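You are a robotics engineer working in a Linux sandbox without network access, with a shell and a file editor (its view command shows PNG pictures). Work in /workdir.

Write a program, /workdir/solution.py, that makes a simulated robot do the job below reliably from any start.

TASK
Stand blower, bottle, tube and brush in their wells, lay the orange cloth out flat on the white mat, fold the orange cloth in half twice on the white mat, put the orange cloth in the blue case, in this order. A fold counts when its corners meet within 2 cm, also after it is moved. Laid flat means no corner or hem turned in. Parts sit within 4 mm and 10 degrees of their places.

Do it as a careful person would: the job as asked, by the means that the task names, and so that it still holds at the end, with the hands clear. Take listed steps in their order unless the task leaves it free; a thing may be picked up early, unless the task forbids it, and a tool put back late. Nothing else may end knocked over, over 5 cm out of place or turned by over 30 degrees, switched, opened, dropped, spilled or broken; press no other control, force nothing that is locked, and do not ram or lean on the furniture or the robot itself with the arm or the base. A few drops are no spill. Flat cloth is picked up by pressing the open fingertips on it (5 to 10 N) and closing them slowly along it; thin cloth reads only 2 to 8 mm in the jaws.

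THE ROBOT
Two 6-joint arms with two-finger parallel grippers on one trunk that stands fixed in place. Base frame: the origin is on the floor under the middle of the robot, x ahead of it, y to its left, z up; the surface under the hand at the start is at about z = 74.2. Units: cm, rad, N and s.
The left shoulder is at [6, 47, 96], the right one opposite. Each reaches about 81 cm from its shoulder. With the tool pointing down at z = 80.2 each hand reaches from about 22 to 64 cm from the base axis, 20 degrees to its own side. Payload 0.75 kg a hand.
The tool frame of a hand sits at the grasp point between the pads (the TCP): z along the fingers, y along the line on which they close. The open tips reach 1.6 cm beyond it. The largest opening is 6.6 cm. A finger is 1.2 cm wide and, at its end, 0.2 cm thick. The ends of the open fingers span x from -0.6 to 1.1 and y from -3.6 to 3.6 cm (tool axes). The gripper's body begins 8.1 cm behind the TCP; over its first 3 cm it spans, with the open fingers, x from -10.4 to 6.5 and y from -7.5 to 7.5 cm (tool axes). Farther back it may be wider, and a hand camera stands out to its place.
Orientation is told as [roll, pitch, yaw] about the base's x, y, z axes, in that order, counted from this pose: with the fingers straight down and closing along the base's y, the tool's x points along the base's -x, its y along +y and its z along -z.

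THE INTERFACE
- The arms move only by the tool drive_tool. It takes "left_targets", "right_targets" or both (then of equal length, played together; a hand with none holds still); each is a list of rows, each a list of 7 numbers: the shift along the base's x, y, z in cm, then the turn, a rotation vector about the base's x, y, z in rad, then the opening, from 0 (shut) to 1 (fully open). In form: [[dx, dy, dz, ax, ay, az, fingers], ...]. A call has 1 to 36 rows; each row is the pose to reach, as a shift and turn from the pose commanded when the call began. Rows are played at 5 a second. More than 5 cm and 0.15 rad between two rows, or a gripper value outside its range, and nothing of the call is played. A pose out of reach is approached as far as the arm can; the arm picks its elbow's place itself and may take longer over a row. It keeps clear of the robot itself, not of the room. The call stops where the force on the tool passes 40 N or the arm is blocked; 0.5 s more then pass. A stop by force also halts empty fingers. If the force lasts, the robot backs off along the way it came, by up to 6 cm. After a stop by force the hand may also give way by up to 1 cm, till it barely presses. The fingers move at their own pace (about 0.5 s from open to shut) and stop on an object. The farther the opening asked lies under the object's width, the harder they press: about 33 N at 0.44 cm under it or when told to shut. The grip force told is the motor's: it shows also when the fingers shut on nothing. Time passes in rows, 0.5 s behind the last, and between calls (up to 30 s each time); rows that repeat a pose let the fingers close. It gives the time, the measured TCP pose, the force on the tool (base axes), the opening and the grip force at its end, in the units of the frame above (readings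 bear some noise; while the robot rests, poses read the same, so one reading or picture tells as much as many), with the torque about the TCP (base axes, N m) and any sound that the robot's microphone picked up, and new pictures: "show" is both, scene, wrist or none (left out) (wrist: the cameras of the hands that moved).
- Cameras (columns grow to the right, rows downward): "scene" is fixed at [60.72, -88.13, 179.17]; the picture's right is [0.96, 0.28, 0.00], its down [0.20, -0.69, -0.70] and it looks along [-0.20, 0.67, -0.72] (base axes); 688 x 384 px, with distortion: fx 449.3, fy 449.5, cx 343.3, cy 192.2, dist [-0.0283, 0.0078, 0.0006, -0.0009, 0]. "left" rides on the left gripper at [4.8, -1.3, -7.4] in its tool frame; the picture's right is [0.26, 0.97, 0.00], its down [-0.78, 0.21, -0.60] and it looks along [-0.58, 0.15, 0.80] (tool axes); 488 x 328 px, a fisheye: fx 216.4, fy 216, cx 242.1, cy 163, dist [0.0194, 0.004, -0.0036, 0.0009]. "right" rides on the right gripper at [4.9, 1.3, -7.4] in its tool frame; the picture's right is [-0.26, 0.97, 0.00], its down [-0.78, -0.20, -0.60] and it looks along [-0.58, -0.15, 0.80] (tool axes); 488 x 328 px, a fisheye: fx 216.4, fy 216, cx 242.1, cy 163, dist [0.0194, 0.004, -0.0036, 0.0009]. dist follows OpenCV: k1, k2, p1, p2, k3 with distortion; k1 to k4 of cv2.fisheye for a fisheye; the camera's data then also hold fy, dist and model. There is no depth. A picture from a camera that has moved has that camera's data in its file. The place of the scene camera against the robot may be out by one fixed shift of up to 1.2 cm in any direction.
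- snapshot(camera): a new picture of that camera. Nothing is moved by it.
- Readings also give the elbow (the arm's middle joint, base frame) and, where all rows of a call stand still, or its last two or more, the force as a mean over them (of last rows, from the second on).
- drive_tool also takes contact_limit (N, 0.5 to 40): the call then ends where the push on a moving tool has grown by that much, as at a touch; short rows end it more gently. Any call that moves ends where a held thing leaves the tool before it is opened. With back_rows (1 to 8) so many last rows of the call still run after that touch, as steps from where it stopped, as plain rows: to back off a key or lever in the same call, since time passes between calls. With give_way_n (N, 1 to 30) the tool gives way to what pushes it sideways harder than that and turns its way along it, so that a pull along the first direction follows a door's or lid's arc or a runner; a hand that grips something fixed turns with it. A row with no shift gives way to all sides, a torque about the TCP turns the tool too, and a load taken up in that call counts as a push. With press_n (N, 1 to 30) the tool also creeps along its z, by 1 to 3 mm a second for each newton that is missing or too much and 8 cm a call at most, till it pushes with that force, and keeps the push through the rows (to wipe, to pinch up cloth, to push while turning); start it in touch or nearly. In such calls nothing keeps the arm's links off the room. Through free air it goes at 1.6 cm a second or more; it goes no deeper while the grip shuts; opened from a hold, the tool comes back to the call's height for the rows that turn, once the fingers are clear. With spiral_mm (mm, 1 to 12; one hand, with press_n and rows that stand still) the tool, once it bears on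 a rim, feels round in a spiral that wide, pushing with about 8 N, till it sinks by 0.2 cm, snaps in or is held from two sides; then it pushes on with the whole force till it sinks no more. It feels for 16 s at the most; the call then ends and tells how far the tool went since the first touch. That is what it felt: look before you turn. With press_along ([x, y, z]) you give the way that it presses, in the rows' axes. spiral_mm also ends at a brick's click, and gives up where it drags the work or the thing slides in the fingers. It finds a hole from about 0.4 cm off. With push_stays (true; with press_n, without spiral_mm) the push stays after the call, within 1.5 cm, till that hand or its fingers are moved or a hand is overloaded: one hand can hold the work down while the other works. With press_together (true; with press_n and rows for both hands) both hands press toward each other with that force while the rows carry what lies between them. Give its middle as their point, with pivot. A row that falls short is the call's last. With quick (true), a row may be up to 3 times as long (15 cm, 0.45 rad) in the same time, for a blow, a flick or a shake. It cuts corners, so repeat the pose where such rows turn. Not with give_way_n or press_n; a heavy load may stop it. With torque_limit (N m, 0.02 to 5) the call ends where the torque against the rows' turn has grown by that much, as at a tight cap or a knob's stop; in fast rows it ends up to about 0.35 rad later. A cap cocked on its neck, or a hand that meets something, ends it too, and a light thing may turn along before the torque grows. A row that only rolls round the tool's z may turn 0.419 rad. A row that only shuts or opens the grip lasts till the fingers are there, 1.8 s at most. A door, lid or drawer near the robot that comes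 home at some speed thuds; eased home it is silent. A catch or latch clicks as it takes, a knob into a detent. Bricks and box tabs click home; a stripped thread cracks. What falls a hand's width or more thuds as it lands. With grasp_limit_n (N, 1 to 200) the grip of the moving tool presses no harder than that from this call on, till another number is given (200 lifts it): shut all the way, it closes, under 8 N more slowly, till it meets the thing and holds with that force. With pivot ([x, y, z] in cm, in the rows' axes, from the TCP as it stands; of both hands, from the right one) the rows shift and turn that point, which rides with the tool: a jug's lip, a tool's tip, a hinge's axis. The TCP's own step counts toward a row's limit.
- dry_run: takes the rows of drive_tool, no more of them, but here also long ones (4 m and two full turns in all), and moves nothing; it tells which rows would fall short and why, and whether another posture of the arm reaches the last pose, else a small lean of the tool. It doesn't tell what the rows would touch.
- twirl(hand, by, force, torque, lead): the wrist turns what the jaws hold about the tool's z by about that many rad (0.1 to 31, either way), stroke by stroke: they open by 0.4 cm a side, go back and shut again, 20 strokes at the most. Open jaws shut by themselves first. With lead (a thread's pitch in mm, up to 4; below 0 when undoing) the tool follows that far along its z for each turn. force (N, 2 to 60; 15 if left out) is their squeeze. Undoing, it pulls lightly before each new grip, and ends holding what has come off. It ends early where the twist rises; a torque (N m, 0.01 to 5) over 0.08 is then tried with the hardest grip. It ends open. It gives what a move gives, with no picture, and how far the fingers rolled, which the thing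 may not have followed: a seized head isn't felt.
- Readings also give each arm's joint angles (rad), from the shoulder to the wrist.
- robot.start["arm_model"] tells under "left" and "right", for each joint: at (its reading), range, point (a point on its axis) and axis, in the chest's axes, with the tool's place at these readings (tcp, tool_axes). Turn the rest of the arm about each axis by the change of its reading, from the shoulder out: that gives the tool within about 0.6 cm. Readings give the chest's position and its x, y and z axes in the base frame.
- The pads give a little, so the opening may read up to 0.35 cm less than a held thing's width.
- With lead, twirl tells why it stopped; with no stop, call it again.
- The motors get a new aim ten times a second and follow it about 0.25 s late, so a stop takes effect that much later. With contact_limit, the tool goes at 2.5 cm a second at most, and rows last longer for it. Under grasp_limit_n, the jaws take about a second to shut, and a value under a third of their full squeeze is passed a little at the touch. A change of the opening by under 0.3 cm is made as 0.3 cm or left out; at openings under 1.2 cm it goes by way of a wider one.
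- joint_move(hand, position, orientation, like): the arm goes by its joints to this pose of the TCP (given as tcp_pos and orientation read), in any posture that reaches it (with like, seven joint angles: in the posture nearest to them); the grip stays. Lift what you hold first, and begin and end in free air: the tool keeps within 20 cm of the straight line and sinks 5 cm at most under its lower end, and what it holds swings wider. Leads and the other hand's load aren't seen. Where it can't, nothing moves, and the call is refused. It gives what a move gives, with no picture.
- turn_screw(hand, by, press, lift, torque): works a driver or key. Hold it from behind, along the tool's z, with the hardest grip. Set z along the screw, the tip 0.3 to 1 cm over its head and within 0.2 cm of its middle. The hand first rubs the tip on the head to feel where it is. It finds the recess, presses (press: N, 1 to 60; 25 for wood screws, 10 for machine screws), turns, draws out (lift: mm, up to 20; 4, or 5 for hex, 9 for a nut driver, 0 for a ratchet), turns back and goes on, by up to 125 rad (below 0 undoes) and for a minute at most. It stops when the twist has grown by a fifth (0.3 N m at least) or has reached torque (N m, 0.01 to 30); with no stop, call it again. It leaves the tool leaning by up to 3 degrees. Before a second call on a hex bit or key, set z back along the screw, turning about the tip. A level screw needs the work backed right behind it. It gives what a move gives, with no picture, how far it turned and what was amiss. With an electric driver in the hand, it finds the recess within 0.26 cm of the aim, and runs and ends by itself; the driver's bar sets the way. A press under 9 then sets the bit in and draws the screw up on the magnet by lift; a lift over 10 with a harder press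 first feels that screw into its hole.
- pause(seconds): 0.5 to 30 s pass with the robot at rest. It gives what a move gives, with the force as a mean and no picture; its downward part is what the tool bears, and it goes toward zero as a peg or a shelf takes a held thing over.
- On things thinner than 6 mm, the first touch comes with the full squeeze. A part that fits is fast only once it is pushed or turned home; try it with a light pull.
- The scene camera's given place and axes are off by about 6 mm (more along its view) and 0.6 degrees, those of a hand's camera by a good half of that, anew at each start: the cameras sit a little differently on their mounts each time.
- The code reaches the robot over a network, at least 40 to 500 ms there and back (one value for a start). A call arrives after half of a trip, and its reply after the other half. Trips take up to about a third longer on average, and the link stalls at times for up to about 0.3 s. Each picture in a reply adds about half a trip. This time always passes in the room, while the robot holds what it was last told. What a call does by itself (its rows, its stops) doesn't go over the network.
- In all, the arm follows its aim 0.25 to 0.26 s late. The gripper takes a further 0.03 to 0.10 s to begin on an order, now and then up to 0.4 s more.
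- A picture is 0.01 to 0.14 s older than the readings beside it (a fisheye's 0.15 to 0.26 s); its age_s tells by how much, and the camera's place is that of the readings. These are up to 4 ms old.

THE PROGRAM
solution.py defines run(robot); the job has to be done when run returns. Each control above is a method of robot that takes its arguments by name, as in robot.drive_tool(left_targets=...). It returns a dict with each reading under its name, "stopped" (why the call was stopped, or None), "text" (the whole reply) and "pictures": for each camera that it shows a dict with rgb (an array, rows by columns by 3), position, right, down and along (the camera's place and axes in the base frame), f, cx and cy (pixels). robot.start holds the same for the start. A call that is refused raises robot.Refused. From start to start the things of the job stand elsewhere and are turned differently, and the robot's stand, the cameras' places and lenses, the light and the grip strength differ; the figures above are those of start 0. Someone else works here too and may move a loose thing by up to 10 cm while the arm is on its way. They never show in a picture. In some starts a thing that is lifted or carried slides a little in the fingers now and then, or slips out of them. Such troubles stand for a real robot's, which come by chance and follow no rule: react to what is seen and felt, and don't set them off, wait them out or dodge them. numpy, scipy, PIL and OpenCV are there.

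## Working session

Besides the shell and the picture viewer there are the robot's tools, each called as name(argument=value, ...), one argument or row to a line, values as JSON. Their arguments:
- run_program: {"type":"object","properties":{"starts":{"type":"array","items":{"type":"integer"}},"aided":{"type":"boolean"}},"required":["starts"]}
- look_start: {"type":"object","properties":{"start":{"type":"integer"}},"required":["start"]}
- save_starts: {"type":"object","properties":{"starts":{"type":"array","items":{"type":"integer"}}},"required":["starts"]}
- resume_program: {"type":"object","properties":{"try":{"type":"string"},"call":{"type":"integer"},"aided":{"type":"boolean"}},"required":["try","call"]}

Start 0 reads:
t: 0.0
left_tcp_pos: [29.76, 38.01, 103.18]
left_orientation: [0.004, 0.007, -0.002]
left_contact_force: [0.4, -0.1, 0.8]
left_torque: [0.0, 0.02, -0.04]
left_opening: 6.6
left_grasp_force: 0.1
left_joint angles: [0.363, -0.335, 0.0, 2.011, -0.002, 1.475, 0.361]
left_elbow: [2.01, 48.52, 126.32]
right_tcp_pos: [35.34, -0.78, 95.43]
right_orientation: [-0.014, 0.007, 0.002]
right_contact_force: [0.3, 0.6, -0.4]
right_torque: [0.03, -0.03, -0.04]
right_opening: 6.6
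right_grasp_force: 0.1
right_joint angles: [1.005, 0.77, 0.0, 0.733, -0.002, 1.655, 1.004]
right_elbow: [19.51, -25.7, 113.39]
chest position: [-0.0, -0.01, 96.0]
chest axes: [[1.0, -0.0002, 0.0], [0.0002, 1.0, 0.0], [0.0, 0.0, 1.0]]
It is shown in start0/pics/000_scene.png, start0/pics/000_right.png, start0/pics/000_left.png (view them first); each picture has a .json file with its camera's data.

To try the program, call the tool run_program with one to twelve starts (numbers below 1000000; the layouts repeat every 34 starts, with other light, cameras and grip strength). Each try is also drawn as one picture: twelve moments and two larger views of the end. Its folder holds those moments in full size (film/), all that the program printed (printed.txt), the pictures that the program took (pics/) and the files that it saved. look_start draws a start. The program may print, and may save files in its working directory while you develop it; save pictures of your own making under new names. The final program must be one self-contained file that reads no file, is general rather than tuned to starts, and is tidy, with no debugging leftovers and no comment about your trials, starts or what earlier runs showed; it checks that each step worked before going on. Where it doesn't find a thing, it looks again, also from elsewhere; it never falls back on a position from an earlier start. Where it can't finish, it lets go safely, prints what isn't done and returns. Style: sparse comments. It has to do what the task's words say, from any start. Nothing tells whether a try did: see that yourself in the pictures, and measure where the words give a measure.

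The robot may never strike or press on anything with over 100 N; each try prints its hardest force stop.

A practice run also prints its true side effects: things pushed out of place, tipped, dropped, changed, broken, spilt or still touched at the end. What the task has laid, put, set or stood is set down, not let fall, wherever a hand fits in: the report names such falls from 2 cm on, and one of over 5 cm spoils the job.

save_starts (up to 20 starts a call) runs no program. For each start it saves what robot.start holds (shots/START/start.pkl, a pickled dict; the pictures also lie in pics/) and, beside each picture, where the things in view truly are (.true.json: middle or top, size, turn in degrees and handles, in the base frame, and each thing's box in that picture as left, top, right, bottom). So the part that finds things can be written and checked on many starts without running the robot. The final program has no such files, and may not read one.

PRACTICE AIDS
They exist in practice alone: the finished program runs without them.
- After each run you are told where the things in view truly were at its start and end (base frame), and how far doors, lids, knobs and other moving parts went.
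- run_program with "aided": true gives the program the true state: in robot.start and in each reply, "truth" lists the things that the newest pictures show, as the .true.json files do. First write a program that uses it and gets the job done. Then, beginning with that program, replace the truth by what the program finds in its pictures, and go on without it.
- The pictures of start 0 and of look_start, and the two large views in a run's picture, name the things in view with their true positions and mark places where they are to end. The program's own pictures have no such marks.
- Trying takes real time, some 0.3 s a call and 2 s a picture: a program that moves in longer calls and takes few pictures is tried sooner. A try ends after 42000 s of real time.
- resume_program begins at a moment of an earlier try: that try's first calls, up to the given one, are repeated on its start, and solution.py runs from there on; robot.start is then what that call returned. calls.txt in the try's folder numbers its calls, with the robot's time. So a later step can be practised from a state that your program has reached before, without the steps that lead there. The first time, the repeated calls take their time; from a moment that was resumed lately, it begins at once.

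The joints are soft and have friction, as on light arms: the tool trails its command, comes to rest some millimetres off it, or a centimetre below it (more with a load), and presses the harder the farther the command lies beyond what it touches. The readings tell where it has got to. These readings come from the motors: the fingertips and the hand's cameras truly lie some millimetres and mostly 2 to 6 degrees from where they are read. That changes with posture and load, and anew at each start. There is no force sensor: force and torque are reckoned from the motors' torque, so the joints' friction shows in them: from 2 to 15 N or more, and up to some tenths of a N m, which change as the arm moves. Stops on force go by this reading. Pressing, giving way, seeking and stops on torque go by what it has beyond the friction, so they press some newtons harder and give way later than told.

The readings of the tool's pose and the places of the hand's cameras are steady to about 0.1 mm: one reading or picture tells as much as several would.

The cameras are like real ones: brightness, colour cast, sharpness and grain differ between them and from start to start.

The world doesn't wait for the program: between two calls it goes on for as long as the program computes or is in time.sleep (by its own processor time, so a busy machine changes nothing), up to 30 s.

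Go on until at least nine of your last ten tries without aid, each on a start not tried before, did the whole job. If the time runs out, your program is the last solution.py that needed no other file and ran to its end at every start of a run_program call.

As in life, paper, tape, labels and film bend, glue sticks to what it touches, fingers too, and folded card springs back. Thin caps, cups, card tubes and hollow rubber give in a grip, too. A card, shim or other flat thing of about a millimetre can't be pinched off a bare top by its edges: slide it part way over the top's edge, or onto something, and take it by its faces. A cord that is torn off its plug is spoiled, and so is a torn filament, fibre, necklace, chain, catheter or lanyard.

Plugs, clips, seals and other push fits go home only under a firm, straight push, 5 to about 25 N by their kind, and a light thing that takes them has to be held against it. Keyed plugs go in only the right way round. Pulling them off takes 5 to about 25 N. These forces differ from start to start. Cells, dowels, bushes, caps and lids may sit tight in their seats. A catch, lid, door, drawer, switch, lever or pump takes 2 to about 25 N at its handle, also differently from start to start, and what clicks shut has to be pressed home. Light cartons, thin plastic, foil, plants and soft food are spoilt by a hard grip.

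```bash
cd /workdir; ls -laR . | head -50; cat start0/pics/*.json; nproc; free -g; python3 -c "import cv2, numpy, scipy; print(cv2.__version__, numpy.__version__, scipy.__version__)"; python3 --version; pip list 2>/dev/null
```

```text
.:
total 16
drwxr-xr-x  4 agent agent 4096 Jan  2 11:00 .
drwxr-xr-x 22 root  root  4096 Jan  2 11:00 ..
drwxr-xr-x  2 agent agent 4096 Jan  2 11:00 pics
drwxr-xr-x  3 agent agent 4096 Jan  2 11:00 start0

./pics:
total 8
drwxr-xr-x 2 agent agent 4096 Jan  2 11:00 .
drwxr-xr-x 4 agent agent 4096 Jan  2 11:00 ..

./start0:
total 12
drwxr-xr-x 3 agent agent 4096 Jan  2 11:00 .
drwxr-xr-x 4 agent agent 4096 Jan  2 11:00 ..
drwxr-xr-x 2 agent agent 4096 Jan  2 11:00 pics

./start0/pics:
total 748
drwxr-xr-x 2 agent agent   4096 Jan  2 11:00 .
drwxr-xr-x 3 agent agent   4096 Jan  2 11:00 ..
-rw-r--r-- 1 agent agent    269 Jan  1  1970 000_left.json
-rw-r--r-- 1 agent agent 206354 Jan  1  1970 000_left.png
-rw-r--r-- 1 agent agent    270 Jan  1  1970 000_right.json
-rw-r--r-- 1 agent agent 192990 Jan  1  1970 000_right.png
-rw-r--r-- 1 agent agent    274 Jan  1  1970 000_scene.json
-rw-r--r-- 1 agent agent 338389 Jan  1  1970 000_scene.png
{"position": [24.86, 36.53, 110.57], "right": [-0.2543, 0.9671, 0.0064], "down": [0.7813, 0.2015, 0.5908], "along": [0.57, 0.1553, -0.8068], "f": 216.4, "cx": 242.1, "cy": 163.0, "fy": 216.0, "dist": [0.0194, 0.004, -0.0036, 0.0009], "model": "fisheye", "age_s": 0.191}{"position": [30.54, 0.66, 102.8], "right": [0.2544, 0.967, -0.0163], "down": [0.7809, -0.1955, 0.5933], "along": [0.5706, -0.1637, -0.8049], "f": 216.4, "cx": 242.1, "cy": 163.0, "fy": 216.0, "dist": [0.0194, 0.004, -0.0036, 0.0009], "model": "fisheye", "age_s": 0.257}{"position": [60.72, -88.13, 179.17], "right": [0.9589, 0.2839, 0.0], "down":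 [0.204, -0.6891, -0.6954], "along": [-0.1974, 0.6668, -0.7186], "f": 449.3, "cx": 343.3, "cy": 192.2, "fy": 449.5, "dist": [-0.0283, 0.0078, 0.0006, -0.0009, 0], "model": "radial", "age_s": 0.026}2
               total        used        free      shared  buff/cache   available
Mem:               3           0           3           0           0           3
Swap:              0           0           0
4.12.0 2.3.5 1.16.1
Python 3.13.15
```

View /workdir/start0/pics/000_scene.png

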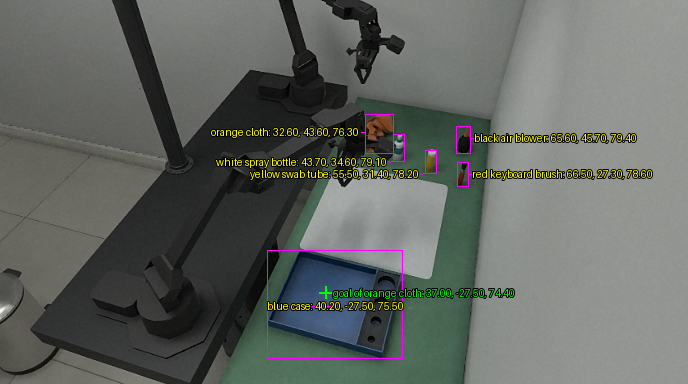

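View /workdir/start0/pics/000_right.png

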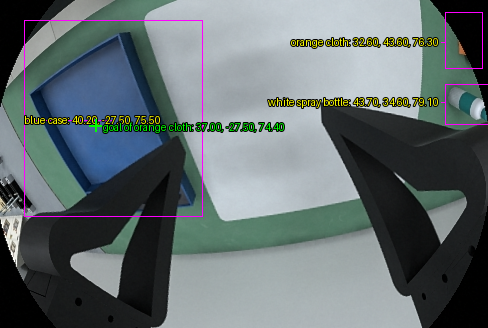

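View /workdir/start0/pics/000_left.png

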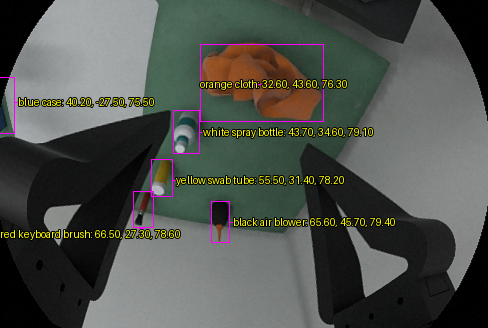

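save_starts(
  starts=[0,1,2,3,4,5,6,7,8,9,10,11,12,13,14,15,16,17,18,19],
)

```text
shots/0: start.pkl, pics/000_scene.true.json, pics/000_right.true.json, pics/000_left.true.json
shots/1: start.pkl, pics/000_scene.true.json, pics/000_right.true.json, pics/000_left.true.json
shots/2: start.pkl, pics/000_scene.true.json, pics/000_right.true.json, pics/000_left.true.json
shots/3: start.pkl, pics/000_scene.true.json, pics/000_right.true.json, pics/000_left.true.json
shots/4: start.pkl, pics/000_scene.true.json, pics/000_right.true.json, pics/000_left.true.json
shots/5: start.pkl, pics/000_scene.true.json, pics/000_right.true.json, pics/000_left.true.json
shots/6: start.pkl, pics/000_scene.true.json, pics/000_right.true.json, pics/000_left.true.json
shots/7: start.pkl, pics/000_scene.true.json, pics/000_right.true.json, pics/000_left.true.json
shots/8: start.pkl, pics/000_scene.true.json, pics/000_right.true.json, pics/000_left.true.json
shots/9: start.pkl, pics/000_scene.true.json, pics/000_right.true.json, pics/000_left.true.json
shots/10: start.pkl, pics/000_scene.true.json, pics/000_right.true.json, pics/000_left.true.json
shots/11: start.pkl, pics/000_scene.true.json, pics/000_right.true.json, pics/000_left.true.json
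shots/12: start.pkl, pics/000_scene.true.json, pics/000_right.true.json, pics/000_left.true.json
shots/13: start.pkl, pics/000_scene.true.json, pics/000_right.true.json, pics/000_left.true.json
shots/14: start.pkl, pics/000_scene.true.json, pics/000_right.true.json, pics/000_left.true.json
shots/15: start.pkl, pics/000_scene.true.json, pics/000_right.true.json, pics/000_left.true.json
shots/16: start.pkl, pics/000_scene.true.json, pics/000_right.true.json, pics/000_left.true.json
shots/17: start.pkl, pics/000_scene.true.json, pics/000_right.true.json, pics/000_left.true.json
shots/18: start.pkl, pics/000_scene.true.json, pics/000_right.true.json, pics/000_left.true.json
shots/19: start.pkl, pics/000_scene.true.json, pics/000_right.true.json, pics/000_left.true.json
```

save_starts(
  starts=[20,21,22,23,24,25,26,27,28,29,30,31,32,33],
)

```text
shots/20: start.pkl, pics/000_scene.true.json, pics/000_right.true.json, pics/000_left.true.json
shots/21: start.pkl, pics/000_scene.true.json, pics/000_right.true.json, pics/000_left.true.json
shots/22: start.pkl, pics/000_scene.true.json, pics/000_right.true.json, pics/000_left.true.json
shots/23: start.pkl, pics/000_scene.true.json, pics/000_right.true.json, pics/000_left.true.json
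shots/24: start.pkl, pics/000_scene.true.json, pics/000_right.true.json, pics/000_left.true.json
shots/25: start.pkl, pics/000_scene.true.json, pics/000_right.true.json, pics/000_left.true.json
shots/26: start.pkl, pics/000_scene.true.json, pics/000_right.true.json, pics/000_left.true.json
shots/27: start.pkl, pics/000_scene.true.json, pics/000_right.true.json, pics/000_left.true.json
shots/28: start.pkl, pics/000_scene.true.json, pics/000_right.true.json, pics/000_left.true.json
shots/29: start.pkl, pics/000_scene.true.json, pics/000_right.true.json, pics/000_left.true.json
shots/30: start.pkl, pics/000_scene.true.json, pics/000_right.true.json, pics/000_left.true.json
shots/31: start.pkl, pics/000_scene.true.json, pics/000_right.true.json, pics/000_left.true.json
shots/32: start.pkl, pics/000_scene.true.json, pics/000_right.true.json, pics/000_left.true.json
shots/33: start.pkl, pics/000_scene.true.json, pics/000_right.true.json, pics/000_left.true.json
```

```bash
cd /workdir; ls -R shots/0; cat shots/0/pics/000_scene.true.json; echo; python3 -c "
import pickle
d=pickle.load(open('shots/0/start.pkl','rb'))
for k,v in d.items():
    if k=='pictures':
        for c,p in v.items(): print(c,{a:(b if a!='rgb' else b.shape) for a,b in p.items()})
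    else: print(k,':',v)
"
```

```text
shots/0:
pics
start.pkl

shots/0/pics:
000_left.json
000_left.png
000_left.true.json
000_right.json
000_right.png
000_right.true.json
000_scene.json
000_scene.png
000_scene.true.json
{"time_s": 0.0, "things": [{"name": "black air blower", "centre": [65.6, 45.7, 79.4], "size": [4.5, 4.5, 10.8], "yaw": 156.0, "tilt": 0, "foot_top_z": [74.0, 84.8], "box": [456, 126, 470, 153]}, {"name": "white spray bottle", "centre": [43.7, 34.6, 79.1], "size": [3.5, 3.5, 10.2], "yaw": 158.0, "tilt": 0, "foot_top_z": [74.0, 84.2], "box": [393, 134, 404, 161]}, {"name": "yellow swab tube", "centre": [55.5, 31.4, 78.2], "size": [2.6, 2.6, 8.4], "yaw": -164.0, "tilt": 0, "foot_top_z": [74.0, 82.4], "box": [425, 150, 436, 173]}, {"name": "red keyboard brush", "centre": [66.5, 27.3, 78.6], "size": [1.7, 1.7, 9.2], "yaw": -63.0, "tilt": 0, "foot_top_z": [74.0, 83.2], "box": [457, 162, 468, 186]}, {"name": "orange cloth", "centre": [32.6, 43.6, 76.3], "corners": [[36.4, 55.3, 76.5], [32.5, 56.7, 74.2], [28.7, 37.8, 76.9], [35.9, 35.0, 74.1]], "top_z": 81.2, "own_corners": [[28.3, 41.3, 74.1], [35.9, 35.0, 74.1], [29.0, 40.6, 77.2], [35.3, 56.1, 74.1]], "lies_open": 0.22, "box": [365, 114, 393, 153]}, {"name": "white mat", "top": [43.5, 6.0, 74.2], "size": [39.0, 39.0], "yaw": -90.0}, {"name": "blue case", "top": [37.0, -27.5, 74.4], "size": [22.4, 22.4], "yaw": -90.0}, {"name": "blue case", "centre": [40.2, -27.5, 75.5], "size": [23.0, 29.5, 3.0], "yaw": -90.0, "tilt": 0, "foot_top_z": [74.0, 77.0], "box": [267, 250, 402, 358]}]}
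stopped : None
text : t: 0.0
left_tcp_pos: [29.76, 38.01, 103.18]
left_orientation: [0.004, 0.007, -0.002]
left_contact_force: [0.4, -0.1, 0.8]
left_torque: [0.0, 0.02, -0.04]
left_opening: 6.6
left_grasp_force: 0.1
left_joint angles: [0.363, -0.335, 0.0, 2.011, -0.002, 1.475, 0.361]
left_elbow: [2.01, 48.52, 126.32]
right_tcp_pos: [35.34, -0.78, 95.43]
right_orientation: [-0.014, 0.007, 0.002]
right_contact_force: [0.3, 0.6, -0.4]
right_torque: [0.03, -0.03, -0.04]
right_opening: 6.6
right_grasp_force: 0.1
right_joint angles: [1.005, 0.77, 0.0, 0.733, -0.002, 1.655, 1.004]
right_elbow: [19.51, -25.7, 113.39]
chest position: [-0.0, -0.01, 96.0]
chest axes: [[1.0, -0.0002, 0.0], [0.0002, 1.0, 0.0], [0.0, 0.0, 1.0]]
t : 0.0
left_tcp_pos : [29.76, 38.01, 103.18]
left_orientation : [0.004, 0.007, -0.002]
left_contact_force : [0.4, -0.1, 0.8]
left_torque : [0.0, 0.02, -0.04]
left_opening : 6.6
left_grasp_force : 0.1
left_joint angles : [0.363, -0.335, 0.0, 2.011, -0.002, 1.475, 0.361]
left_elbow : [2.01, 48.52, 126.32]
right_tcp_pos : [35.34, -0.78, 95.43]
right_orientation : [-0.014, 0.007, 0.002]
right_contact_force : [0.3, 0.6, -0.4]
right_torque : [0.03, -0.03, -0.04]
right_opening : 6.6
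right_grasp_force : 0.1
right_joint angles : [1.005, 0.77, 0.0, 0.733, -0.002, 1.655, 1.004]
right_elbow : [19.51, -25.7, 113.39]
chest position : [-0.0, -0.01, 96.0]
chest axes : [[1.0, -0.0002, 0.0], [0.0002, 1.0, 0.0], [0.0, 0.0, 1.0]]
scene {'position': array([ 60.72, -88.13, 179.17]), 'right': array([0.9589, 0.2839, 0.    ]), 'down': array([ 0.204 , -0.6891, -0.6954]), 'along': array([-0.1974,  0.6668, -0.7186]), 'f': 449.3, 'cx': 343.3, 'cy': 192.2, 'fy': 449.5, 'dist': array([-0.0283,  0.0078,  0.0006, -0.0009,  0.    ]), 'model': 'radial', 'age_s': 0.026, 'rgb': (384, 688, 3)}
right {'position': array([ 30.54,   0.66, 102.8 ]), 'right': array([ 0.2544,  0.967 , -0.0163]), 'down': array([ 0.7809, -0.1955,  0.5933]), 'along': array([ 0.5706, -0.1637, -0.8049]), 'f': 216.4, 'cx': 242.1, 'cy': 163.0, 'fy': 216.0, 'dist': array([ 0.0194,  0.004 , -0.0036,  0.0009]), 'model': 'fisheye', 'age_s': 0.257, 'rgb': (328, 488, 3)}
left {'position': array([ 24.86,  36.53, 110.57]), 'right': array([-0.2543,  0.9671,  0.0064]), 'down': array([0.7813, 0.2015, 0.5908]), 'along': array([ 0.57  ,  0.1553, -0.8068]), 'f': 216.4, 'cx': 242.1, 'cy': 163.0, 'fy': 216.0, 'dist': array([ 0.0194,  0.004 , -0.0036,  0.0009]), 'model': 'fisheye', 'age_s': 0.191, 'rgb': (328, 488, 3)}
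arm_model : {'left': {'at': [0.36285, -0.3358, 0.0, 2.01079, -0.00087, 1.4755, 0.36093], 'range': [[-3.05433, 3.05433], [-1.81514, 1.22173], [0.0, 0.0], [0.03491, 3.10669], [-3.05433, 3.05433], [-1.8326, 2.19911], [-3.05433, 3.05433]], 'point': [[6.0, 47.0, -4.8], [6.0, 47.0, 0.0], [6.0, 47.0, 0.0], [2.02, 48.51, 30.29], [20.61, 41.45, 28.21], [29.91, 37.92, 27.16], [29.83, 37.97, 16.69]], 'axis': [[0.0, 0.0, -1.0], [0.3549, 0.9349, 0.0], [0.0, 0.0, 0.0], [0.3549, 0.9349, 0.0], [-0.9298, 0.353, 0.1041], [0.355, 0.9349, 0.0009], [0.0081, -0.004, 1.0]], 'slides': [False, False, False, False, False, False, False], 'tcp': [29.76, 38.0, 7.19], 'tool_axes': [[-1.0, 0.0012, 0.0073], [0.0013, 1.0, 0.004], [-0.0073, 0.004, -1.0]]}, 'right': {'at': [1.00618, 0.77039, 0.0, 0.73234, -0.0014, 1.65527, 1.00304], 'range': [[-3.05433, 3.05433], [-1.81514, 1.22173], [0.0, 0.0], [0.03491, 3.10669], [-3.05433, 3.05433], [-1.8326, 2.19911], [-3.05433, 3.05433]], 'point': [[6.0, -47.0, -4.81], [6.0, -47.0, 0.0], [6.0, -47.0, 0.0], [19.47, -25.74, 17.38], [30.14, -8.89, 18.74], [35.48, -0.46, 19.43], [35.4, -0.61, 8.95]], 'axis': [[0.0, 0.0, 1.0], [-0.8448, 0.5351, 0.0], [0.0, 0.0, 0.0], [-0.8448, 0.5351, 0.0], [0.5339, 0.8428, 0.068], [-0.8447, 0.5352, -0.0014], [-0.0076, -0.0146, -0.9999]], 'slides': [False, False, False, False, False, False, False], 'tcp': [35.34, -0.75, -0.55], 'tool_axes': [[-1.0, -0.0022, 0.0068], [-0.0023, 0.9999, -0.0146], [-0.0068, -0.0146, -0.9999]]}}
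```

```bash
cd /workdir; python3 -c "
import json,pickle
for s in range(34):
    t=json.load(open(f'shots/{s}/pics/000_scene.true.json'))
    d=pickle.load(open(f'shots/{s}/start.pkl','rb'))
    print(s,d['left_tcp_pos'],d['right_tcp_pos'],d['pictures']['scene']['position'],d['pictures']['scene']['f'],d['pictures']['scene']['rgb'].shape, d['chest position'])
    for th in t['things']:
        print('   ',{k:v for k,v in th.items() if k not in ('box','tilt','corners','own_corners')})
" | head -190
```

```text
0 [29.76, 38.01, 103.18] [35.34, -0.78, 95.43] [ 60.72 -88.13 179.17] 449.3 (384, 688, 3) [-0.0, -0.01, 96.0]
    {'name': 'black air blower', 'centre': [65.6, 45.7, 79.4], 'size': [4.5, 4.5, 10.8], 'yaw': 156.0, 'foot_top_z': [74.0, 84.8]}
    {'name': 'white spray bottle', 'centre': [43.7, 34.6, 79.1], 'size': [3.5, 3.5, 10.2], 'yaw': 158.0, 'foot_top_z': [74.0, 84.2]}
    {'name': 'yellow swab tube', 'centre': [55.5, 31.4, 78.2], 'size': [2.6, 2.6, 8.4], 'yaw': -164.0, 'foot_top_z': [74.0, 82.4]}
    {'name': 'red keyboard brush', 'centre': [66.5, 27.3, 78.6], 'size': [1.7, 1.7, 9.2], 'yaw': -63.0, 'foot_top_z': [74.0, 83.2]}
    {'name': 'orange cloth', 'centre': [32.6, 43.6, 76.3], 'top_z': 81.2, 'lies_open': 0.22}
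    {'name': 'white mat', 'top': [43.5, 6.0, 74.2], 'size': [39.0, 39.0], 'yaw': -90.0}
    {'name': 'blue case', 'top': [37.0, -27.5, 74.4], 'size': [22.4, 22.4], 'yaw': -90.0}
    {'name': 'blue case', 'centre': [40.2, -27.5, 75.5], 'size': [23.0, 29.5, 3.0], 'yaw': -90.0, 'foot_top_z': [74.0, 77.0]}
1 [36.05, 27.35, 107.33] [35.19, -3.92, 98.86] [ 37.58 -20.97 183.31] 323.0 (384, 688, 3) [-0.0, -0.01, 95.99]
    {'name': 'black air blower', 'centre': [44.8, 33.2, 79.4], 'size': [4.5, 4.5, 10.8], 'yaw': -48.0, 'foot_top_z': [74.0, 84.8]}
    {'name': 'white spray bottle', 'centre': [61.9, 18.7, 79.1], 'size': [3.5, 3.5, 10.2], 'yaw': 99.0, 'foot_top_z': [74.0, 84.2]}
    {'name': 'yellow swab tube', 'centre': [59.5, 29.5, 78.2], 'size': [2.6, 2.6, 8.4], 'yaw': -56.0, 'foot_top_z': [74.0, 82.4]}
    {'name': 'red keyboard brush', 'centre': [47.5, 23.5, 78.6], 'size': [1.7, 1.7, 9.2], 'yaw': -104.0, 'foot_top_z': [74.0, 83.2]}
    {'name': 'orange cloth', 'centre': [27.5, 35.3, 76.0], 'top_z': 82.1, 'lies_open': 0.26}
    {'name': 'white mat', 'top': [38.5, 1.0, 74.2], 'size': [39.0, 39.0], 'yaw': -90.0}
    {'name': 'blue case', 'top': [32.0, -32.5, 74.4], 'size': [22.4, 22.4], 'yaw': -90.0}
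    {'name': 'blue case', 'centre': [35.2, -32.5, 75.5], 'size': [23.0, 29.5, 3.0], 'yaw': -90.0, 'foot_top_z': [74.0, 77.0]}
2 [33.16, 25.5, 106.68] [35.16, -3.96, 100.12] [ 62.44 -52.3  165.58] 322.8 (384, 688, 3) [-0.0, -0.01, 96.01]
    {'name': 'black air blower', 'centre': [49.0, 38.4, 79.4], 'size': [4.5, 4.5, 10.8], 'yaw': 19.0, 'foot_top_z': [74.0, 84.8]}
    {'name': 'white spray bottle', 'centre': [58.1, 30.5, 79.1], 'size': [3.5, 3.5, 10.2], 'yaw': -9.0, 'foot_top_z': [74.0, 84.2]}
    {'name': 'yellow swab tube', 'centre': [67.8, 41.6, 78.2], 'size': [2.6, 2.6, 8.4], 'yaw': 89.0, 'foot_top_z': [74.0, 82.4]}
    {'name': 'red keyboard brush', 'centre': [53.5, 25.6, 78.6], 'size': [1.7, 1.7, 9.2], 'yaw': -78.0, 'foot_top_z': [74.0, 83.2]}
    {'name': 'orange cloth', 'centre': [36.6, 37.9, 76.1], 'top_z': 80.1, 'lies_open': 0.24}
    {'name': 'white mat', 'top': [48.5, 1.0, 74.2], 'size': [39.0, 39.0], 'yaw': -90.0}
    {'name': 'blue case', 'top': [42.0, -32.5, 74.4], 'size': [22.4, 22.4], 'yaw': -90.0}
    {'name': 'blue case', 'centre': [45.3, -32.5, 75.5], 'size': [23.0, 29.5, 3.0], 'yaw': -90.0, 'foot_top_z': [74.0, 77.0]}
3 [38.98, 45.74, 100.05] [35.37, -0.87, 95.41] [ 61.8  -50.53 166.37] 333.1 (384, 688, 3) [-0.01, 0.02, 95.99]
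    {'name': 'black air blower', 'centre': [65.7, 27.0, 79.4], 'size': [4.5, 4.5, 10.8], 'yaw': -166.0, 'foot_top_z': [74.0, 84.8]}
    {'name': 'white spray bottle', 'centre': [56.9, 35.1, 79.1], 'size': [3.5, 3.5, 10.2], 'yaw': 154.0, 'foot_top_z': [74.0, 84.2]}
    {'name': 'yellow swab tube', 'centre': [44.6, 55.5, 78.2], 'size': [2.6, 2.6, 8.4], 'yaw': 93.0, 'foot_top_z': [74.0, 82.4]}
    {'name': 'red keyboard brush', 'centre': [54.5, 29.1, 78.6], 'size': [1.7, 1.7, 9.2], 'yaw': -87.0, 'foot_top_z': [74.0, 83.2]}
    {'name': 'orange cloth', 'centre': [31.4, 35.8, 75.7], 'top_z': 79.2, 'lies_open': 0.24}
    {'name': 'white mat', 'top': [43.5, 6.0, 74.2], 'size': [39.0, 39.0], 'yaw': -90.0}
    {'name': 'blue case', 'top': [37.0, -27.5, 74.4], 'size': [22.4, 22.4], 'yaw': -90.0}
    {'name': 'blue case', 'centre': [40.2, -27.5, 75.5], 'size': [23.0, 29.5, 3.0], 'yaw': -90.0, 'foot_top_z': [74.0, 77.0]}
4 [33.48, 40.03, 100.56] [35.34, -1.95, 98.94] [ 47.18 -92.86 229.08] 497.0 (384, 688, 3) [0.01, -0.01, 95.99]
    {'name': 'black air blower', 'centre': [58.8, 35.6, 79.4], 'size': [4.5, 4.5, 10.8], 'yaw': 15.0, 'foot_top_z': [74.0, 84.8]}
    {'name': 'white spray bottle', 'centre': [49.9, 33.5, 79.1], 'size': [3.5, 3.5, 10.2], 'yaw': 9.0, 'foot_top_z': [74.0, 84.2]}
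    {'name': 'yellow swab tube', 'centre': [44.8, 40.1, 78.2], 'size': [2.6, 2.6, 8.4], 'yaw': -30.0, 'foot_top_z': [74.0, 82.4]}
    {'name': 'red keyboard brush', 'centre': [44.7, 31.4, 78.6], 'size': [1.7, 1.7, 9.2], 'yaw': -119.0, 'foot_top_z': [74.0, 83.2]}
    {'name': 'orange cloth', 'centre': [32.2, 38.5, 76.4], 'top_z': 81.2, 'lies_open': 0.22}
    {'name': 'white mat', 'top': [43.5, 6.0, 74.2], 'size': [39.0, 39.0], 'yaw': -90.0}
    {'name': 'blue case', 'top': [37.0, -27.5, 74.4], 'size': [22.4, 22.4], 'yaw': -90.0}
    {'name': 'blue case', 'centre': [40.3, -27.5, 75.5], 'size': [23.0, 29.5, 3.0], 'yaw': -90.0, 'foot_top_z': [74.0, 77.0]}
5 [45.59, 38.75, 102.4] [35.31, -2.21, 99.11] [  56.88 -104.36  163.49] 464.3 (384, 688, 3) [-0.01, 0.01, 96.02]
    {'name': 'black air blower', 'centre': [55.2, 43.6, 79.4], 'size': [4.5, 4.5, 10.8], 'yaw': 135.0, 'foot_top_z': [74.0, 84.8]}
    {'name': 'white spray bottle', 'centre': [69.9, 26.8, 79.1], 'size': [3.5, 3.5, 10.2], 'yaw': -60.0, 'foot_top_z': [74.0, 84.2]}
    {'name': 'yellow swab tube', 'centre': [57.9, 32.6, 78.2], 'size': [2.6, 2.6, 8.4], 'yaw': -130.0, 'foot_top_z': [74.0, 82.4]}
    {'name': 'red keyboard brush', 'centre': [50.6, 28.3, 78.6], 'size': [1.7, 1.7, 9.2], 'yaw': -66.0, 'foot_top_z': [74.0, 83.2]}
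    {'name': 'orange cloth', 'centre': [39.5, 38.6, 76.0], 'top_z': 79.7, 'lies_open': 0.21}
    {'name': 'white mat', 'top': [48.5, 1.0, 74.2], 'size': [39.0, 39.0], 'yaw': -90.0}
    {'name': 'blue case', 'top': [42.0, -32.5, 74.4], 'size': [22.4, 22.4], 'yaw': -90.0}
    {'name': 'blue case', 'centre': [45.3, -32.5, 75.5], 'size': [23.0, 29.5, 3.0], 'yaw': -90.0, 'foot_top_z': [74.0, 77.0]}
6 [34.3, 29.51, 104.29] [35.17, -3.47, 95.47] [ 49.29 -79.6  191.27] 424.2 (384, 688, 3) [0.01, -0.01, 96.01]
    {'name': 'black air blower', 'centre': [63.5, 34.0, 79.4], 'size': [4.5, 4.5, 10.8], 'yaw': -30.0, 'foot_top_z': [74.0, 84.8]}
    {'name': 'white spray bottle', 'centre': [49.1, 32.0, 79.1], 'size': [3.5, 3.5, 10.2], 'yaw': -36.0, 'foot_top_z': [74.0, 84.2]}
    {'name': 'yellow swab tube', 'centre': [64.6, 25.9, 78.2], 'size': [2.6, 2.6, 8.4], 'yaw': -49.0, 'foot_top_z': [74.0, 82.4]}
    {'name': 'red keyboard brush', 'centre': [57.1, 25.7, 78.6], 'size': [1.7, 1.7, 9.2], 'yaw': -119.0, 'foot_top_z': [74.0, 83.2]}
    {'name': 'orange cloth', 'centre': [35.4, 34.2, 76.2], 'top_z': 80.2, 'lies_open': 0.21}
    {'name': 'white mat', 'top': [48.5, 1.0, 74.2], 'size': [39.0, 39.0], 'yaw': -90.0}
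    {'name': 'blue case', 'top': [42.0, -32.5, 74.4], 'size': [22.4, 22.4], 'yaw': -90.0}
    {'name': 'blue case', 'centre': [45.2, -32.5, 75.5], 'size': [23.0, 29.5, 3.0], 'yaw': -90.0, 'foot_top_z': [74.0, 77.0]}
7 [33.76, 24.73, 108.44] [35.16, -3.78, 95.41] [ 23.44 -50.47 167.34] 325.4 (384, 688, 3) [0.01, 0.01, 96.0]
    {'name': 'black air blower', 'centre': [64.9, 31.4, 79.4], 'size': [4.5, 4.5, 10.8], 'yaw': 55.0, 'foot_top_z': [74.0, 84.8]}
    {'name': 'white spray bottle', 'centre': [53.2, 41.0, 79.1], 'size': [3.5, 3.5, 10.2], 'yaw': -81.0, 'foot_top_z': [74.0, 84.2]}
    {'name': 'yellow swab tube', 'centre': [52.4, 34.7, 78.2], 'size': [2.6, 2.6, 8.4], 'yaw': 155.0, 'foot_top_z': [74.0, 82.4]}
    {'name': 'red keyboard brush', 'centre': [63.9, 23.5, 78.6], 'size': [1.7, 1.7, 9.2], 'yaw': -105.0, 'foot_top_z': [74.0, 83.2]}
    {'name': 'orange cloth', 'centre': [36.8, 34.0, 76.3], 'top_z': 80.2, 'lies_open': 0.2}
    {'name': 'white mat', 'top': [48.5, 1.0, 74.2], 'size': [39.0, 39.0], 'yaw': -90.0}
    {'name': 'blue case', 'top': [42.0, -32.5, 74.4], 'size': [22.4, 22.4], 'yaw': -90.0}
    {'name': 'blue case', 'centre': [45.3, -32.5, 75.5], 'size': [23.0, 29.5, 3.0], 'yaw': -90.0, 'foot_top_z': [74.0, 77.0]}
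8 [36.51, 36.99, 107.43] [28.6, -4.85, 107.56] [ 45.48 -77.17 141.85] 328.9 (384, 688, 3) [0.01, 0.01, 96.0]
    {'name': 'black air blower', 'centre': [67.6, 28.7, 79.4], 'size': [4.5, 4.5, 10.8], 'yaw': 131.0, 'foot_top_z': [74.0, 84.8]}
    {'name': 'white spray bottle', 'centre': [64.6, 47.8, 79.1], 'size': [3.5, 3.5, 10.2], 'yaw': -101.0, 'foot_top_z': [74.0, 84.2]}
    {'name': 'yellow swab tube', 'centre': [46.2, 27.8, 78.2], 'size': [2.6, 2.6, 8.4], 'yaw': -69.0, 'foot_top_z': [74.0, 82.4]}
    {'name': 'red keyboard brush', 'centre': [51.1, 28.2, 78.6], 'size': [1.7, 1.7, 9.2], 'yaw': -107.0, 'foot_top_z': [74.0, 83.2]}
    {'name': 'orange cloth', 'centre': [33.9, 39.9, 76.3], 'top_z': 80.7, 'lies_open': 0.24}
    {'name': 'white mat', 'top': [48.5, 1.0, 74.2], 'size': [39.0, 39.0], 'yaw': -90.0}
    {'name': 'blue case', 'top': [42.0, -32.5, 74.4], 'size': [22.4, 22.4], 'yaw': -90.0}
9 [42.66, 29.36, 101.3] [28.91, -1.91, 103.85] [ 49.1  -63.05 158.95] 324.5 (384, 688, 3) [-0.02, -0.0, 96.0]
    {'name': 'black air blower', 'centre': [73.4, 34.9, 79.4], 'size': [4.5, 4.5, 10.8], 'yaw': -119.0, 'foot_top_z': [74.0, 84.8]}
    {'name': 'white spray bottle', 'centre': [65.8, 33.4, 79.1], 'size': [3.5, 3.5, 10.2], 'yaw': -158.0, 'foot_top_z': [74.0, 84.2]}
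    {'name': 'yellow swab tube', 'centre': [54.4, 34.3, 78.2], 'size': [2.6, 2.6, 8.4], 'yaw': 53.0, 'foot_top_z': [74.0, 82.4]}
    {'name': 'red keyboard brush', 'centre': [60.9, 26.7, 78.6], 'size': [1.7, 1.7, 9.2], 'yaw': -108.0, 'foot_top_z': [74.0, 83.2]}
    {'name': 'orange cloth', 'centre': [39.5, 37.3, 75.9], 'top_z': 79.4, 'lies_open': 0.21}
    {'name': 'white mat', 'top': [53.5, 1.0, 74.2], 'size': [39.0, 39.0], 'yaw': -90.0}
    {'name': 'blue case', 'top': [47.0, -32.5, 74.4], 'size': [22.4, 22.4], 'yaw': -90.0}
10 [43.91, 39.78, 104.17] [35.3, -1.31, 95.36] [ 66.11 -72.69 143.67] 332.3 (384, 688, 3) [-0.0, -0.01, 96.01]
    {'name': 'black air blower', 'centre': [55.4, 32.6, 79.4], 'size': [4.5, 4.5, 10.8], 'yaw': 137.0, 'foot_top_z': [74.0, 84.8]}
    {'name': 'white spray bottle', 'centre': [56.9, 50.2, 79.1], 'size': [3.5, 3.5, 10.2], 'yaw': 174.0, 'foot_top_z': [74.0, 84.2]}
    {'name': 'yellow swab tube', 'centre': [59.0, 44.4, 78.2], 'size': [2.6, 2.6, 8.4], 'yaw': -40.0, 'foot_top_z': [74.0, 82.4]}
    {'name': 'red keyboard brush', 'centre': [51.6, 25.9, 78.6], 'size': [1.7, 1.7, 9.2], 'yaw': -113.0, 'foot_top_z': [74.0, 83.2]}
    {'name': 'orange cloth', 'centre': [39.0, 39.9, 76.7], 'top_z': 81.6, 'lies_open': 0.19}
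    {'name': 'white mat', 'top': [48.5, 1.0, 74.2], 'size': [39.0, 39.0], 'yaw': -90.0}
    {'name': 'blue case', 'top': [42.0, -32.5, 74.4], 'size': [22.4, 22.4], 'yaw': -90.0}
    {'name': 'blue case', 'centre': [45.2, -32.5, 75.5], 'size': [23.0, 29.5, 3.0], 'yaw': -90.0, 'foot_top_z': [74.0, 77.0]}
11 [32.34, 33.34, 106.21] [28.99, -0.24, 103.68] [-33.77  29.28 154.55] 497.0 (384, 688, 3) [0.01, -0.01, 95.99]
    {'name': 'black air blower', 'centre': [50.8, 37.4, 79.4], 'size': [4.5, 4.5, 10.8], 'yaw': 82.0, 'foot_top_z': [74.0, 84.8]}
    {'name': 'white spray bottle', 'centre': [41.2, 37.7, 79.1], 'size': [3.5, 3.5, 10.2], 'yaw': -117.0, 'foot_top_z': [74.0, 84.2]}
    {'name': 'yellow swab tube', 'centre': [63.8, 16.2, 78.2], 'size': [2.6, 2.6, 8.4], 'yaw': 152.0, 'foot_top_z': [74.0, 82.4]}
    {'name': 'red keyboard brush', 'centre': [37.5, 31.1, 78.6], 'size': [1.7, 1.7, 9.2], 'yaw': -117.0, 'foot_top_z': [74.0, 83.2]}
    {'name': 'orange cloth', 'centre': [25.6, 38.3, 76.0], 'top_z': 82.2, 'lies_open': 0.22}
    {'name': 'white mat', 'top': [38.5, 6.0, 74.2], 'size': [39.0, 39.0], 'yaw': -90.0}
    {'name': 'blue case', 'top': [32.0, -27.5, 74.4], 'size': [22.4, 22.4], 'yaw': -90.0}
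    {'name': 'blue case', 'centre': [35.2, -27.5, 75.5], 'size': [23.0, 29.5, 3.0], 'yaw': -90.0, 'foot_top_z': [74.0, 77.0]}
12 [34.0, 31.24, 101.84] [35.37, -1.3, 99.03] [ 51.54 -67.63 156.58] 325.4 (384, 688, 3) [0.01, 0.01, 95.99]
    {'name': 'black air blower', 'centre': [51.0, 37.3, 79.4], 'size': [4.5, 4.5, 10.8], 'yaw': 84.0, 'foot_top_z': [74.0, 84.8]}
    {'name': 'white spray bottle', 'centre': [63.0, 37.8, 79.1], 'size': [3.5, 3.5, 10.2], 'yaw': 96.0, 'foot_top_z': [74.0, 84.2]}
    {'name': 'yellow swab tube', 'centre': [53.8, 46.7, 78.2], 'size': [2.6, 2.6, 8.4], 'yaw': -18.0, 'foot_top_z': [74.0, 82.4]}
    {'name': 'red keyboard brush', 'centre': [41.1, 28.8, 78.6], 'size': [1.7, 1.7, 9.2], 'yaw': -120.0, 'foot_top_z': [74.0, 83.2]}
    {'name': 'orange cloth', 'centre': [24.0, 31.9, 75.9], 'top_z': 79.4, 'lies_open': 0.26}
    {'name': 'white mat', 'top': [38.5, 1.0, 74.2], 'size': [39.0, 39.0], 'yaw': -90.0}
    {'name': 'blue case', 'top': [32.0, -32.5, 74.4], 'size': [22.4, 22.4], 'yaw': -90.0}
    {'name': 'blue case', 'centre': [35.3, -32.5, 75.5], 'size': [23.0, 29.5, 3.0], 'yaw': -90.0, 'foot_top_z': [74.0, 77.0]}
13 [40.54, 30.85, 106.22] [35.37, -1.05, 97.8] [ 59.79 -58.53 162.94] 330.6 (384, 688, 3) [-0.01, -0.0, 96.0]
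    {'name': 'black air blower', 'centre': [54.8, 41.6, 79.4], 'size': [4.5, 4.5, 10.8], 'yaw': -17.0, 'foot_top_z': [74.0, 84.8]}
    {'name': 'white spray bottle', 'centre': [64.8, 50.7, 79.1], 'size': [3.5, 3.5, 10.2], 'yaw': -159.0, 'foot_top_z': [74.0, 84.2]}
    {'name': 'yellow swab tube', 'centre': [63.3, 37.9, 78.2], 'size': [2.6, 2.6, 8.4], 'yaw': -23.0, 'foot_top_z': [74.0, 82.4]}
    {'name': 'red keyboard brush', 'centre': [70.7, 20.0, 78.6], 'size': [1.7, 1.7, 9.2], 'yaw': -93.0, 'foot_top_z': [74.0, 83.2]}
    {'name': 'orange cloth', 'centre': [35.5, 33.6, 76.4], 'top_z': 81.8, 'lies_open': 0.23}
    {'name': 'white mat', 'top': [48.5, 1.0, 74.2], 'size': [39.0, 39.0], 'yaw': -90.0}
    {'name': 'blue case', 'top': [42.0, -32.5, 74.4], 'size': [22.4, 22.4], 'yaw': -90.0}
    {'name': 'blue case', 'centre': [45.2, -32.5, 75.5], 'size': [23.0, 29.5, 3.0], 'yaw': -90.0, 'foot_top_z': [74.0, 77.0]}
14 [37.47, 35.68, 99.68] [35.39, -0.36, 95.4] [-18.17  30.78 164.43] 461.0 (384, 688, 3) [0.01, -0.0, 96.0]
    {'name': 'black air blower', 'centre': [52.7, 48.4, 79.4], 'size': [4.5, 4.5, 10.8], 'yaw': 100.0, 'foot_top_z': [74.0, 84.8]}
    {'name': 'white spray bottle', 'centre': [31.8, 22.9, 79.1], 'size': [3.5, 3.5, 10.2], 'yaw': -48.0, 'foot_top_z': [74.0, 84.2]}
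    {'name': 'yellow swab tube', 'centre': [51.3, 27.0, 78.2], 'size': [2.6, 2.6, 8.4], 'yaw': -20.0, 'foot_top_z': [74.0, 82.4]}
    {'name': 'red keyboard brush', 'centre': [58.2, 24.8, 78.6], 'size': [1.7, 1.7, 9.2], 'yaw': -71.0, 'foot_top_z': [74.0, 83.2]}
    {'name': 'orange cloth', 'centre': [29.7, 37.7, 76.0], 'top_z': 80.3, 'lies_open': 0.24}
    {'name': 'white mat', 'top': [43.5, 1.0, 74.2], 'size': [39.0, 39.0], 'yaw': -90.0}
    {'name': 'blue case', 'top': [37.0, -32.5, 74.4], 'size': [22.4, 22.4], 'yaw': -90.0}
    {'name': 'blue case', 'centre': [40.2, -32.5, 75.5], 'size': [23.0, 29.5, 3.0], 'yaw': -90.0, 'foot_top_z': [74.0, 77.0]}
15 [42.35, 30.23, 101.91] [28.61, -4.64, 105.62] [ 27.18 -69.05 151.26] 346.2 (384, 688, 3) [0.0, 0.0, 96.0]
    {'name': 'black air blower', 'centre': [54.4, 32.4, 79.4], 'size': [4.5, 4.5, 10.8], 'yaw': -127.0, 'foot_top_z': [74.0, 84.8]}
    {'name': 'white spray bottle', 'centre': [63.7, 28.6, 79.1], 'size': [3.5, 3.5, 10.2], 'yaw': 93.0, 'foot_top_z': [74.0, 84.2]}
    {'name': 'yellow swab tube', 'centre': [45.8, 24.3, 78.2], 'size': [2.6, 2.6, 8.4], 'yaw': 129.0, 'foot_top_z': [74.0, 82.4]}
    {'name': 'red keyboard brush', 'centre': [61.3, 23.3, 78.6], 'size': [1.7, 1.7, 9.2], 'yaw': -95.0, 'foot_top_z': [74.0, 83.2]}
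    {'name': 'orange cloth', 'centre': [38.5, 38.0, 75.9], 'top_z': 79.2, 'lies_open': 0.21}
    {'name': 'white mat', 'top': [48.5, 1.0, 74.2], 'size': [39.0, 39.0], 'yaw': -90.0}
    {'name': 'blue case', 'top': [42.0, -32.5, 74.4], 'size': [22.4, 22.4], 'yaw': -90.0}
16 [40.73, 41.87, 99.95] [34.97, -5.47, 99.24] [ 60.29 -82.75 186.93] 427.9 (384, 688, 3) [0.01, 0.01, 95.99]
    {'name': 'black air blower', 'centre': [68.1, 41.8, 79.4], 'size': [4.5, 4.5, 10.8], 'yaw': 32.0, 'foot_top_z': [74.0, 84.8]}
    {'name': 'white spray bottle', 'centre': [47.2, 24.6, 79.1], 'size': [3.5, 3.5, 10.2], 'yaw': -91.0, 'foot_top_z': [74.0, 84.2]}
    {'name': 'yellow swab tube', 'centre': [60.5, 34.8, 78.2], 'size': [2.6, 2.6, 8.4], 'yaw': 68.0, 'foot_top_z': [74.0, 82.4]}
    {'name': 'red keyboard brush', 'centre': [62.9, 22.9, 78.6], 'size': [1.7, 1.7, 9.2], 'yaw': -90.0, 'foot_top_z': [74.0, 83.2]}
    {'name': 'orange cloth', 'centre': [38.5, 36.9, 76.1], 'top_z': 80.9, 'lies_open': 0.21}
    {'name': 'white mat', 'top': [48.5, 1.0, 74.2], 'size': [39.0, 39.0], 'yaw': -90.0}
    {'name': 'blue case', 'top': [42.0, -32.5, 74.4], 'size': [22.4, 22.4], 'yaw': -90.0}
    {'name': 'blue case', 'centre': [45.3, -32.5, 75.5], 'size': [23.0, 29.5, 3.0], 'yaw': -90.0, 'foot_top_z': [74.0, 77.0]}
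17 [35.26, 32.88, 97.85] [35.19, -2.61, 95.36] [ 48.2  -77.13 194.37] 424.9 (384, 688, 3) [-0.0, -0.0, 95.99]
    {'name': 'black air blower', 'centre': [49.4, 33.1, 79.4], 'size': [4.5, 4.5, 10.8], 'yaw': 13.0, 'foot_top_z': [74.0, 84.8]}
    {'name': 'white spray bottle', 'centre': [62.5, 14.8, 79.1], 'size': [3.5, 3.5, 10.2], 'yaw': -48.0, 'foot_top_z': [74.0, 84.2]}
    {'name': 'yellow swab tube', 'centre': [49.0, 44.5, 78.2], 'size': [2.6, 2.6, 8.4], 'yaw': -55.0, 'foot_top_z': [74.0, 82.4]}
    {'name': 'red keyboard brush', 'centre': [42.9, 25.1, 78.6], 'size': [1.7, 1.7, 9.2], 'yaw': -99.0, 'foot_top_z': [74.0, 83.2]}
    {'name': 'orange cloth', 'centre': [27.7, 30.7, 76.3], 'top_z': 79.7, 'lies_open': 0.2}
    {'name': 'white mat', 'top': [38.5, 1.0, 74.2], 'size': [39.0, 39.0], 'yaw': -90.0}
    {'name': 'blue case', 'top': [32.0, -32.5, 74.4], 'size': [22.4, 22.4], 'yaw': -90.0}
    {'name': 'blue case', 'centre': [35.3, -32.5, 75.5], 'size': [23.0, 29.5, 3.0], 'yaw': -90.0, 'foot_top_z': [74.0, 77.0]}
18 [30.67, 35.9, 107.28] [28.46, 5.47, 95.34] [ 46.61 -43.19 170.36] 349.9 (384, 688, 3) [0.01, 0.01, 96.01]
    {'name': 'black air blower', 'centre': [43.0, 38.0, 79.4], 'size': [4.5, 4.5, 10.8], 'yaw': 105.0, 'foot_top_z': [74.0, 84.8]}
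    {'name': 'white spray bottle', 'centre': [55.1, 36.8, 79.1], 'size': [3.5, 3.5, 10.2], 'yaw': 38.0, 'foot_top_z': [74.0, 84.2]}
    {'name': 'yellow swab tube', 'centre': [45.3, 46.8, 78.2], 'size': [2.6, 2.6, 8.4], 'yaw': 92.0, 'foot_top_z': [74.0, 82.4]}
    {'name': 'red keyboard brush', 'centre': [37.6, 35.6, 78.6], 'size': [1.7, 1.7, 9.2], 'yaw': -68.0, 'foot_top_z': [74.0, 83.2]}
    {'name': 'orange cloth', 'centre': [25.6, 47.8, 76.0], 'top_z': 79.5, 'lies_open': 0.21}
    {'name': 'white mat', 'top': [38.5, 11.0, 74.2], 'size': [39.0, 39.0], 'yaw': -90.0}
    {'name': 'blue case', 'top': [32.0, -22.5, 74.4], 'size': [22.4, 22.4], 'yaw': -90.0}
    {'name': 'blue case', 'centre': [35.2, -22.5, 75.5], 'size': [23.0, 29.5, 3.0], 'yaw': -90.0, 'foot_top_z': [74.0, 77.0]}
19 [31.73, 44.07, 104.1] [35.36, -1.24, 99.36] [ 57.31 -52.32 163.77] 324.1 (384, 688, 3) [0.01, -0.01, 96.01]
    {'name': 'black air blower', 'centre': [51.4, 39.2, 79.4], 'size': [4.5, 4.5, 10.8], 'yaw': -174.0, 'foot_top_z': [74.0, 84.8]}
    {'name': 'white spray bottle', 'centre': [42.4, 44.8, 79.1], 'size': [3.5, 3.5, 10.2], 'yaw': 87.0, 'foot_top_z': [74.0, 84.2]}
    {'name': 'yellow swab tube', 'centre': [43.1, 33.6, 78.2], 'size': [2.6, 2.6, 8.4], 'yaw': -69.0, 'foot_top_z': [74.0, 82.4]}
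    {'name': 'red keyboard brush', 'centre': [61.8, 29.6, 78.6], 'size': [1.7, 1.7, 9.2], 'yaw': -78.0, 'foot_top_z': [74.0, 83.2]}
    {'name': 'orange cloth', 'centre': [31.5, 41.8, 76.1], 'top_z': 82.7, 'lies_open': 0.22}
    {'name': 'white mat', 'top': [43.5, 6.0, 74.2], 'size': [39.0, 39.0], 'yaw': -90.0}
    {'name': 'blue case', 'top': [37.0, -27.5, 74.4], 'size': [22.4, 22.4], 'yaw': -90.0}
    {'name': 'blue case', 'centre': [40.3, -27.5, 75.5], 'size': [23.0, 29.5, 3.0], 'yaw': -90.0, 'foot_top_z': [74.0, 77.0]}
20 [39.08, 27.69, 106.28] [35.28, -2.22, 97.9] [ 62.62 -92.68 176.68] 458.7 (384, 688, 3) [0.0, -0.01, 96.01]
    {'name': 'black air blower', 'centre': [59.3, 31.0, 79.4], 'size': [4.5, 4.5, 10.8], 'yaw': -9.0, 'foot_top_z': [74.0, 84.8]}
    {'name': 'white spray bottle', 'centre': [48.5, 22.6, 79.1], 'size': [3.5, 3.5, 10.2], 'yaw': 169.0, 'foot_top_z': [74.0, 84.2]}
    {'name': 'yellow swab tube', 'centre': [56.0, 40.1, 78.2], 'size': [2.6, 2.6, 8.4], 'yaw': 3.0, 'foot_top_z': [74.0, 82.4]}
    {'name': 'red keyboard brush', 'centre': [64.6, 24.8, 78.6], 'size': [1.7, 1.7, 9.2], 'yaw': -88.0, 'foot_top_z': [74.0, 83.2]}
    {'name': 'orange cloth', 'centre': [35.5, 30.8, 75.7], 'top_z': 79.1, 'lies_open': 0.2}
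    {'name': 'white mat', 'top': [48.5, 1.0, 74.2], 'size': [39.0, 39.0], 'yaw': -90.0}
    {'name': 'blue case', 'top': [42.0, -32.5, 74.4], 'size': [22.4, 22.4], 'yaw': -90.0}
    {'name': 'blue case', 'centre': [45.2, -32.5, 75.5], 'size': [23.0, 29.5, 3.0], 'yaw': -90.0, 'foot_top_z': [74.0, 77.0]}
21 [32.62, 35.5, 104.66] [28.69, 3.52, 95.4] [ 43.92 -81.2  190.3 ] 435.3 (384, 688, 3) [0.0, 0.02, 96.01]
    {'name': 'black air blower', 'centre': [61.5, 33.7, 79.4], 'size': [4.5, 4.5, 10.8], 'yaw': 133.0, 'foot_top_z': [74.0, 84.8]}
    {'name': 'white spray bottle', 'centre': [49.8, 50.3, 79.1], 'size': [3.5, 3.5, 10.2], 'yaw': 11.0, 'foot_top_z': [74.0, 84.2]}
    {'name': 'yellow swab tube', 'centre': [67.4, 51.4, 78.2], 'size': [2.6, 2.6, 8.4], 'yaw': -104.0, 'foot_top_z': [74.0, 82.4]}Traceback (most recent call last):
  File "<string>", line 8, in <module>
    print('   ',{k:v for k,v in th.items() if k not in ('box','tilt','corners','own_corners')})
    ~~~~~^^^^^^^^^^^^^^^^^^^^^^^^^^^^^^^^^^^^^^^^^^^^^^^^^^^^^^^^^^^^^^^^^^^^^^^^^^^^^^^^^^^^^^
BrokenPipeError: [Errno 32] Broken pipe
```

```bash
cd /workdir; mkdir -p v; python3 -c "
import cv2,pickle,numpy as np
for k in range(3):
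    ims=[]
    for s in range(k*12,min(34,k*12+12)):
        d=pickle.load(open(f'shots/{s}/start.pkl','rb'))
        im=d['pictures']['scene']['rgb'][:,:,::-1].copy()
        cv2.putText(im,str(s),(5,25),0,1,(0,255,255),2)
        ims.append(im)
    while len(ims)<12: ims.append(ims[0]*0)
    cv2.imwrite(f'v/sc{k}.png',np.vstack([np.hstack(ims[i*3:i*3+3]) for i in range(4)]))
"
```

```text
(no output)
```

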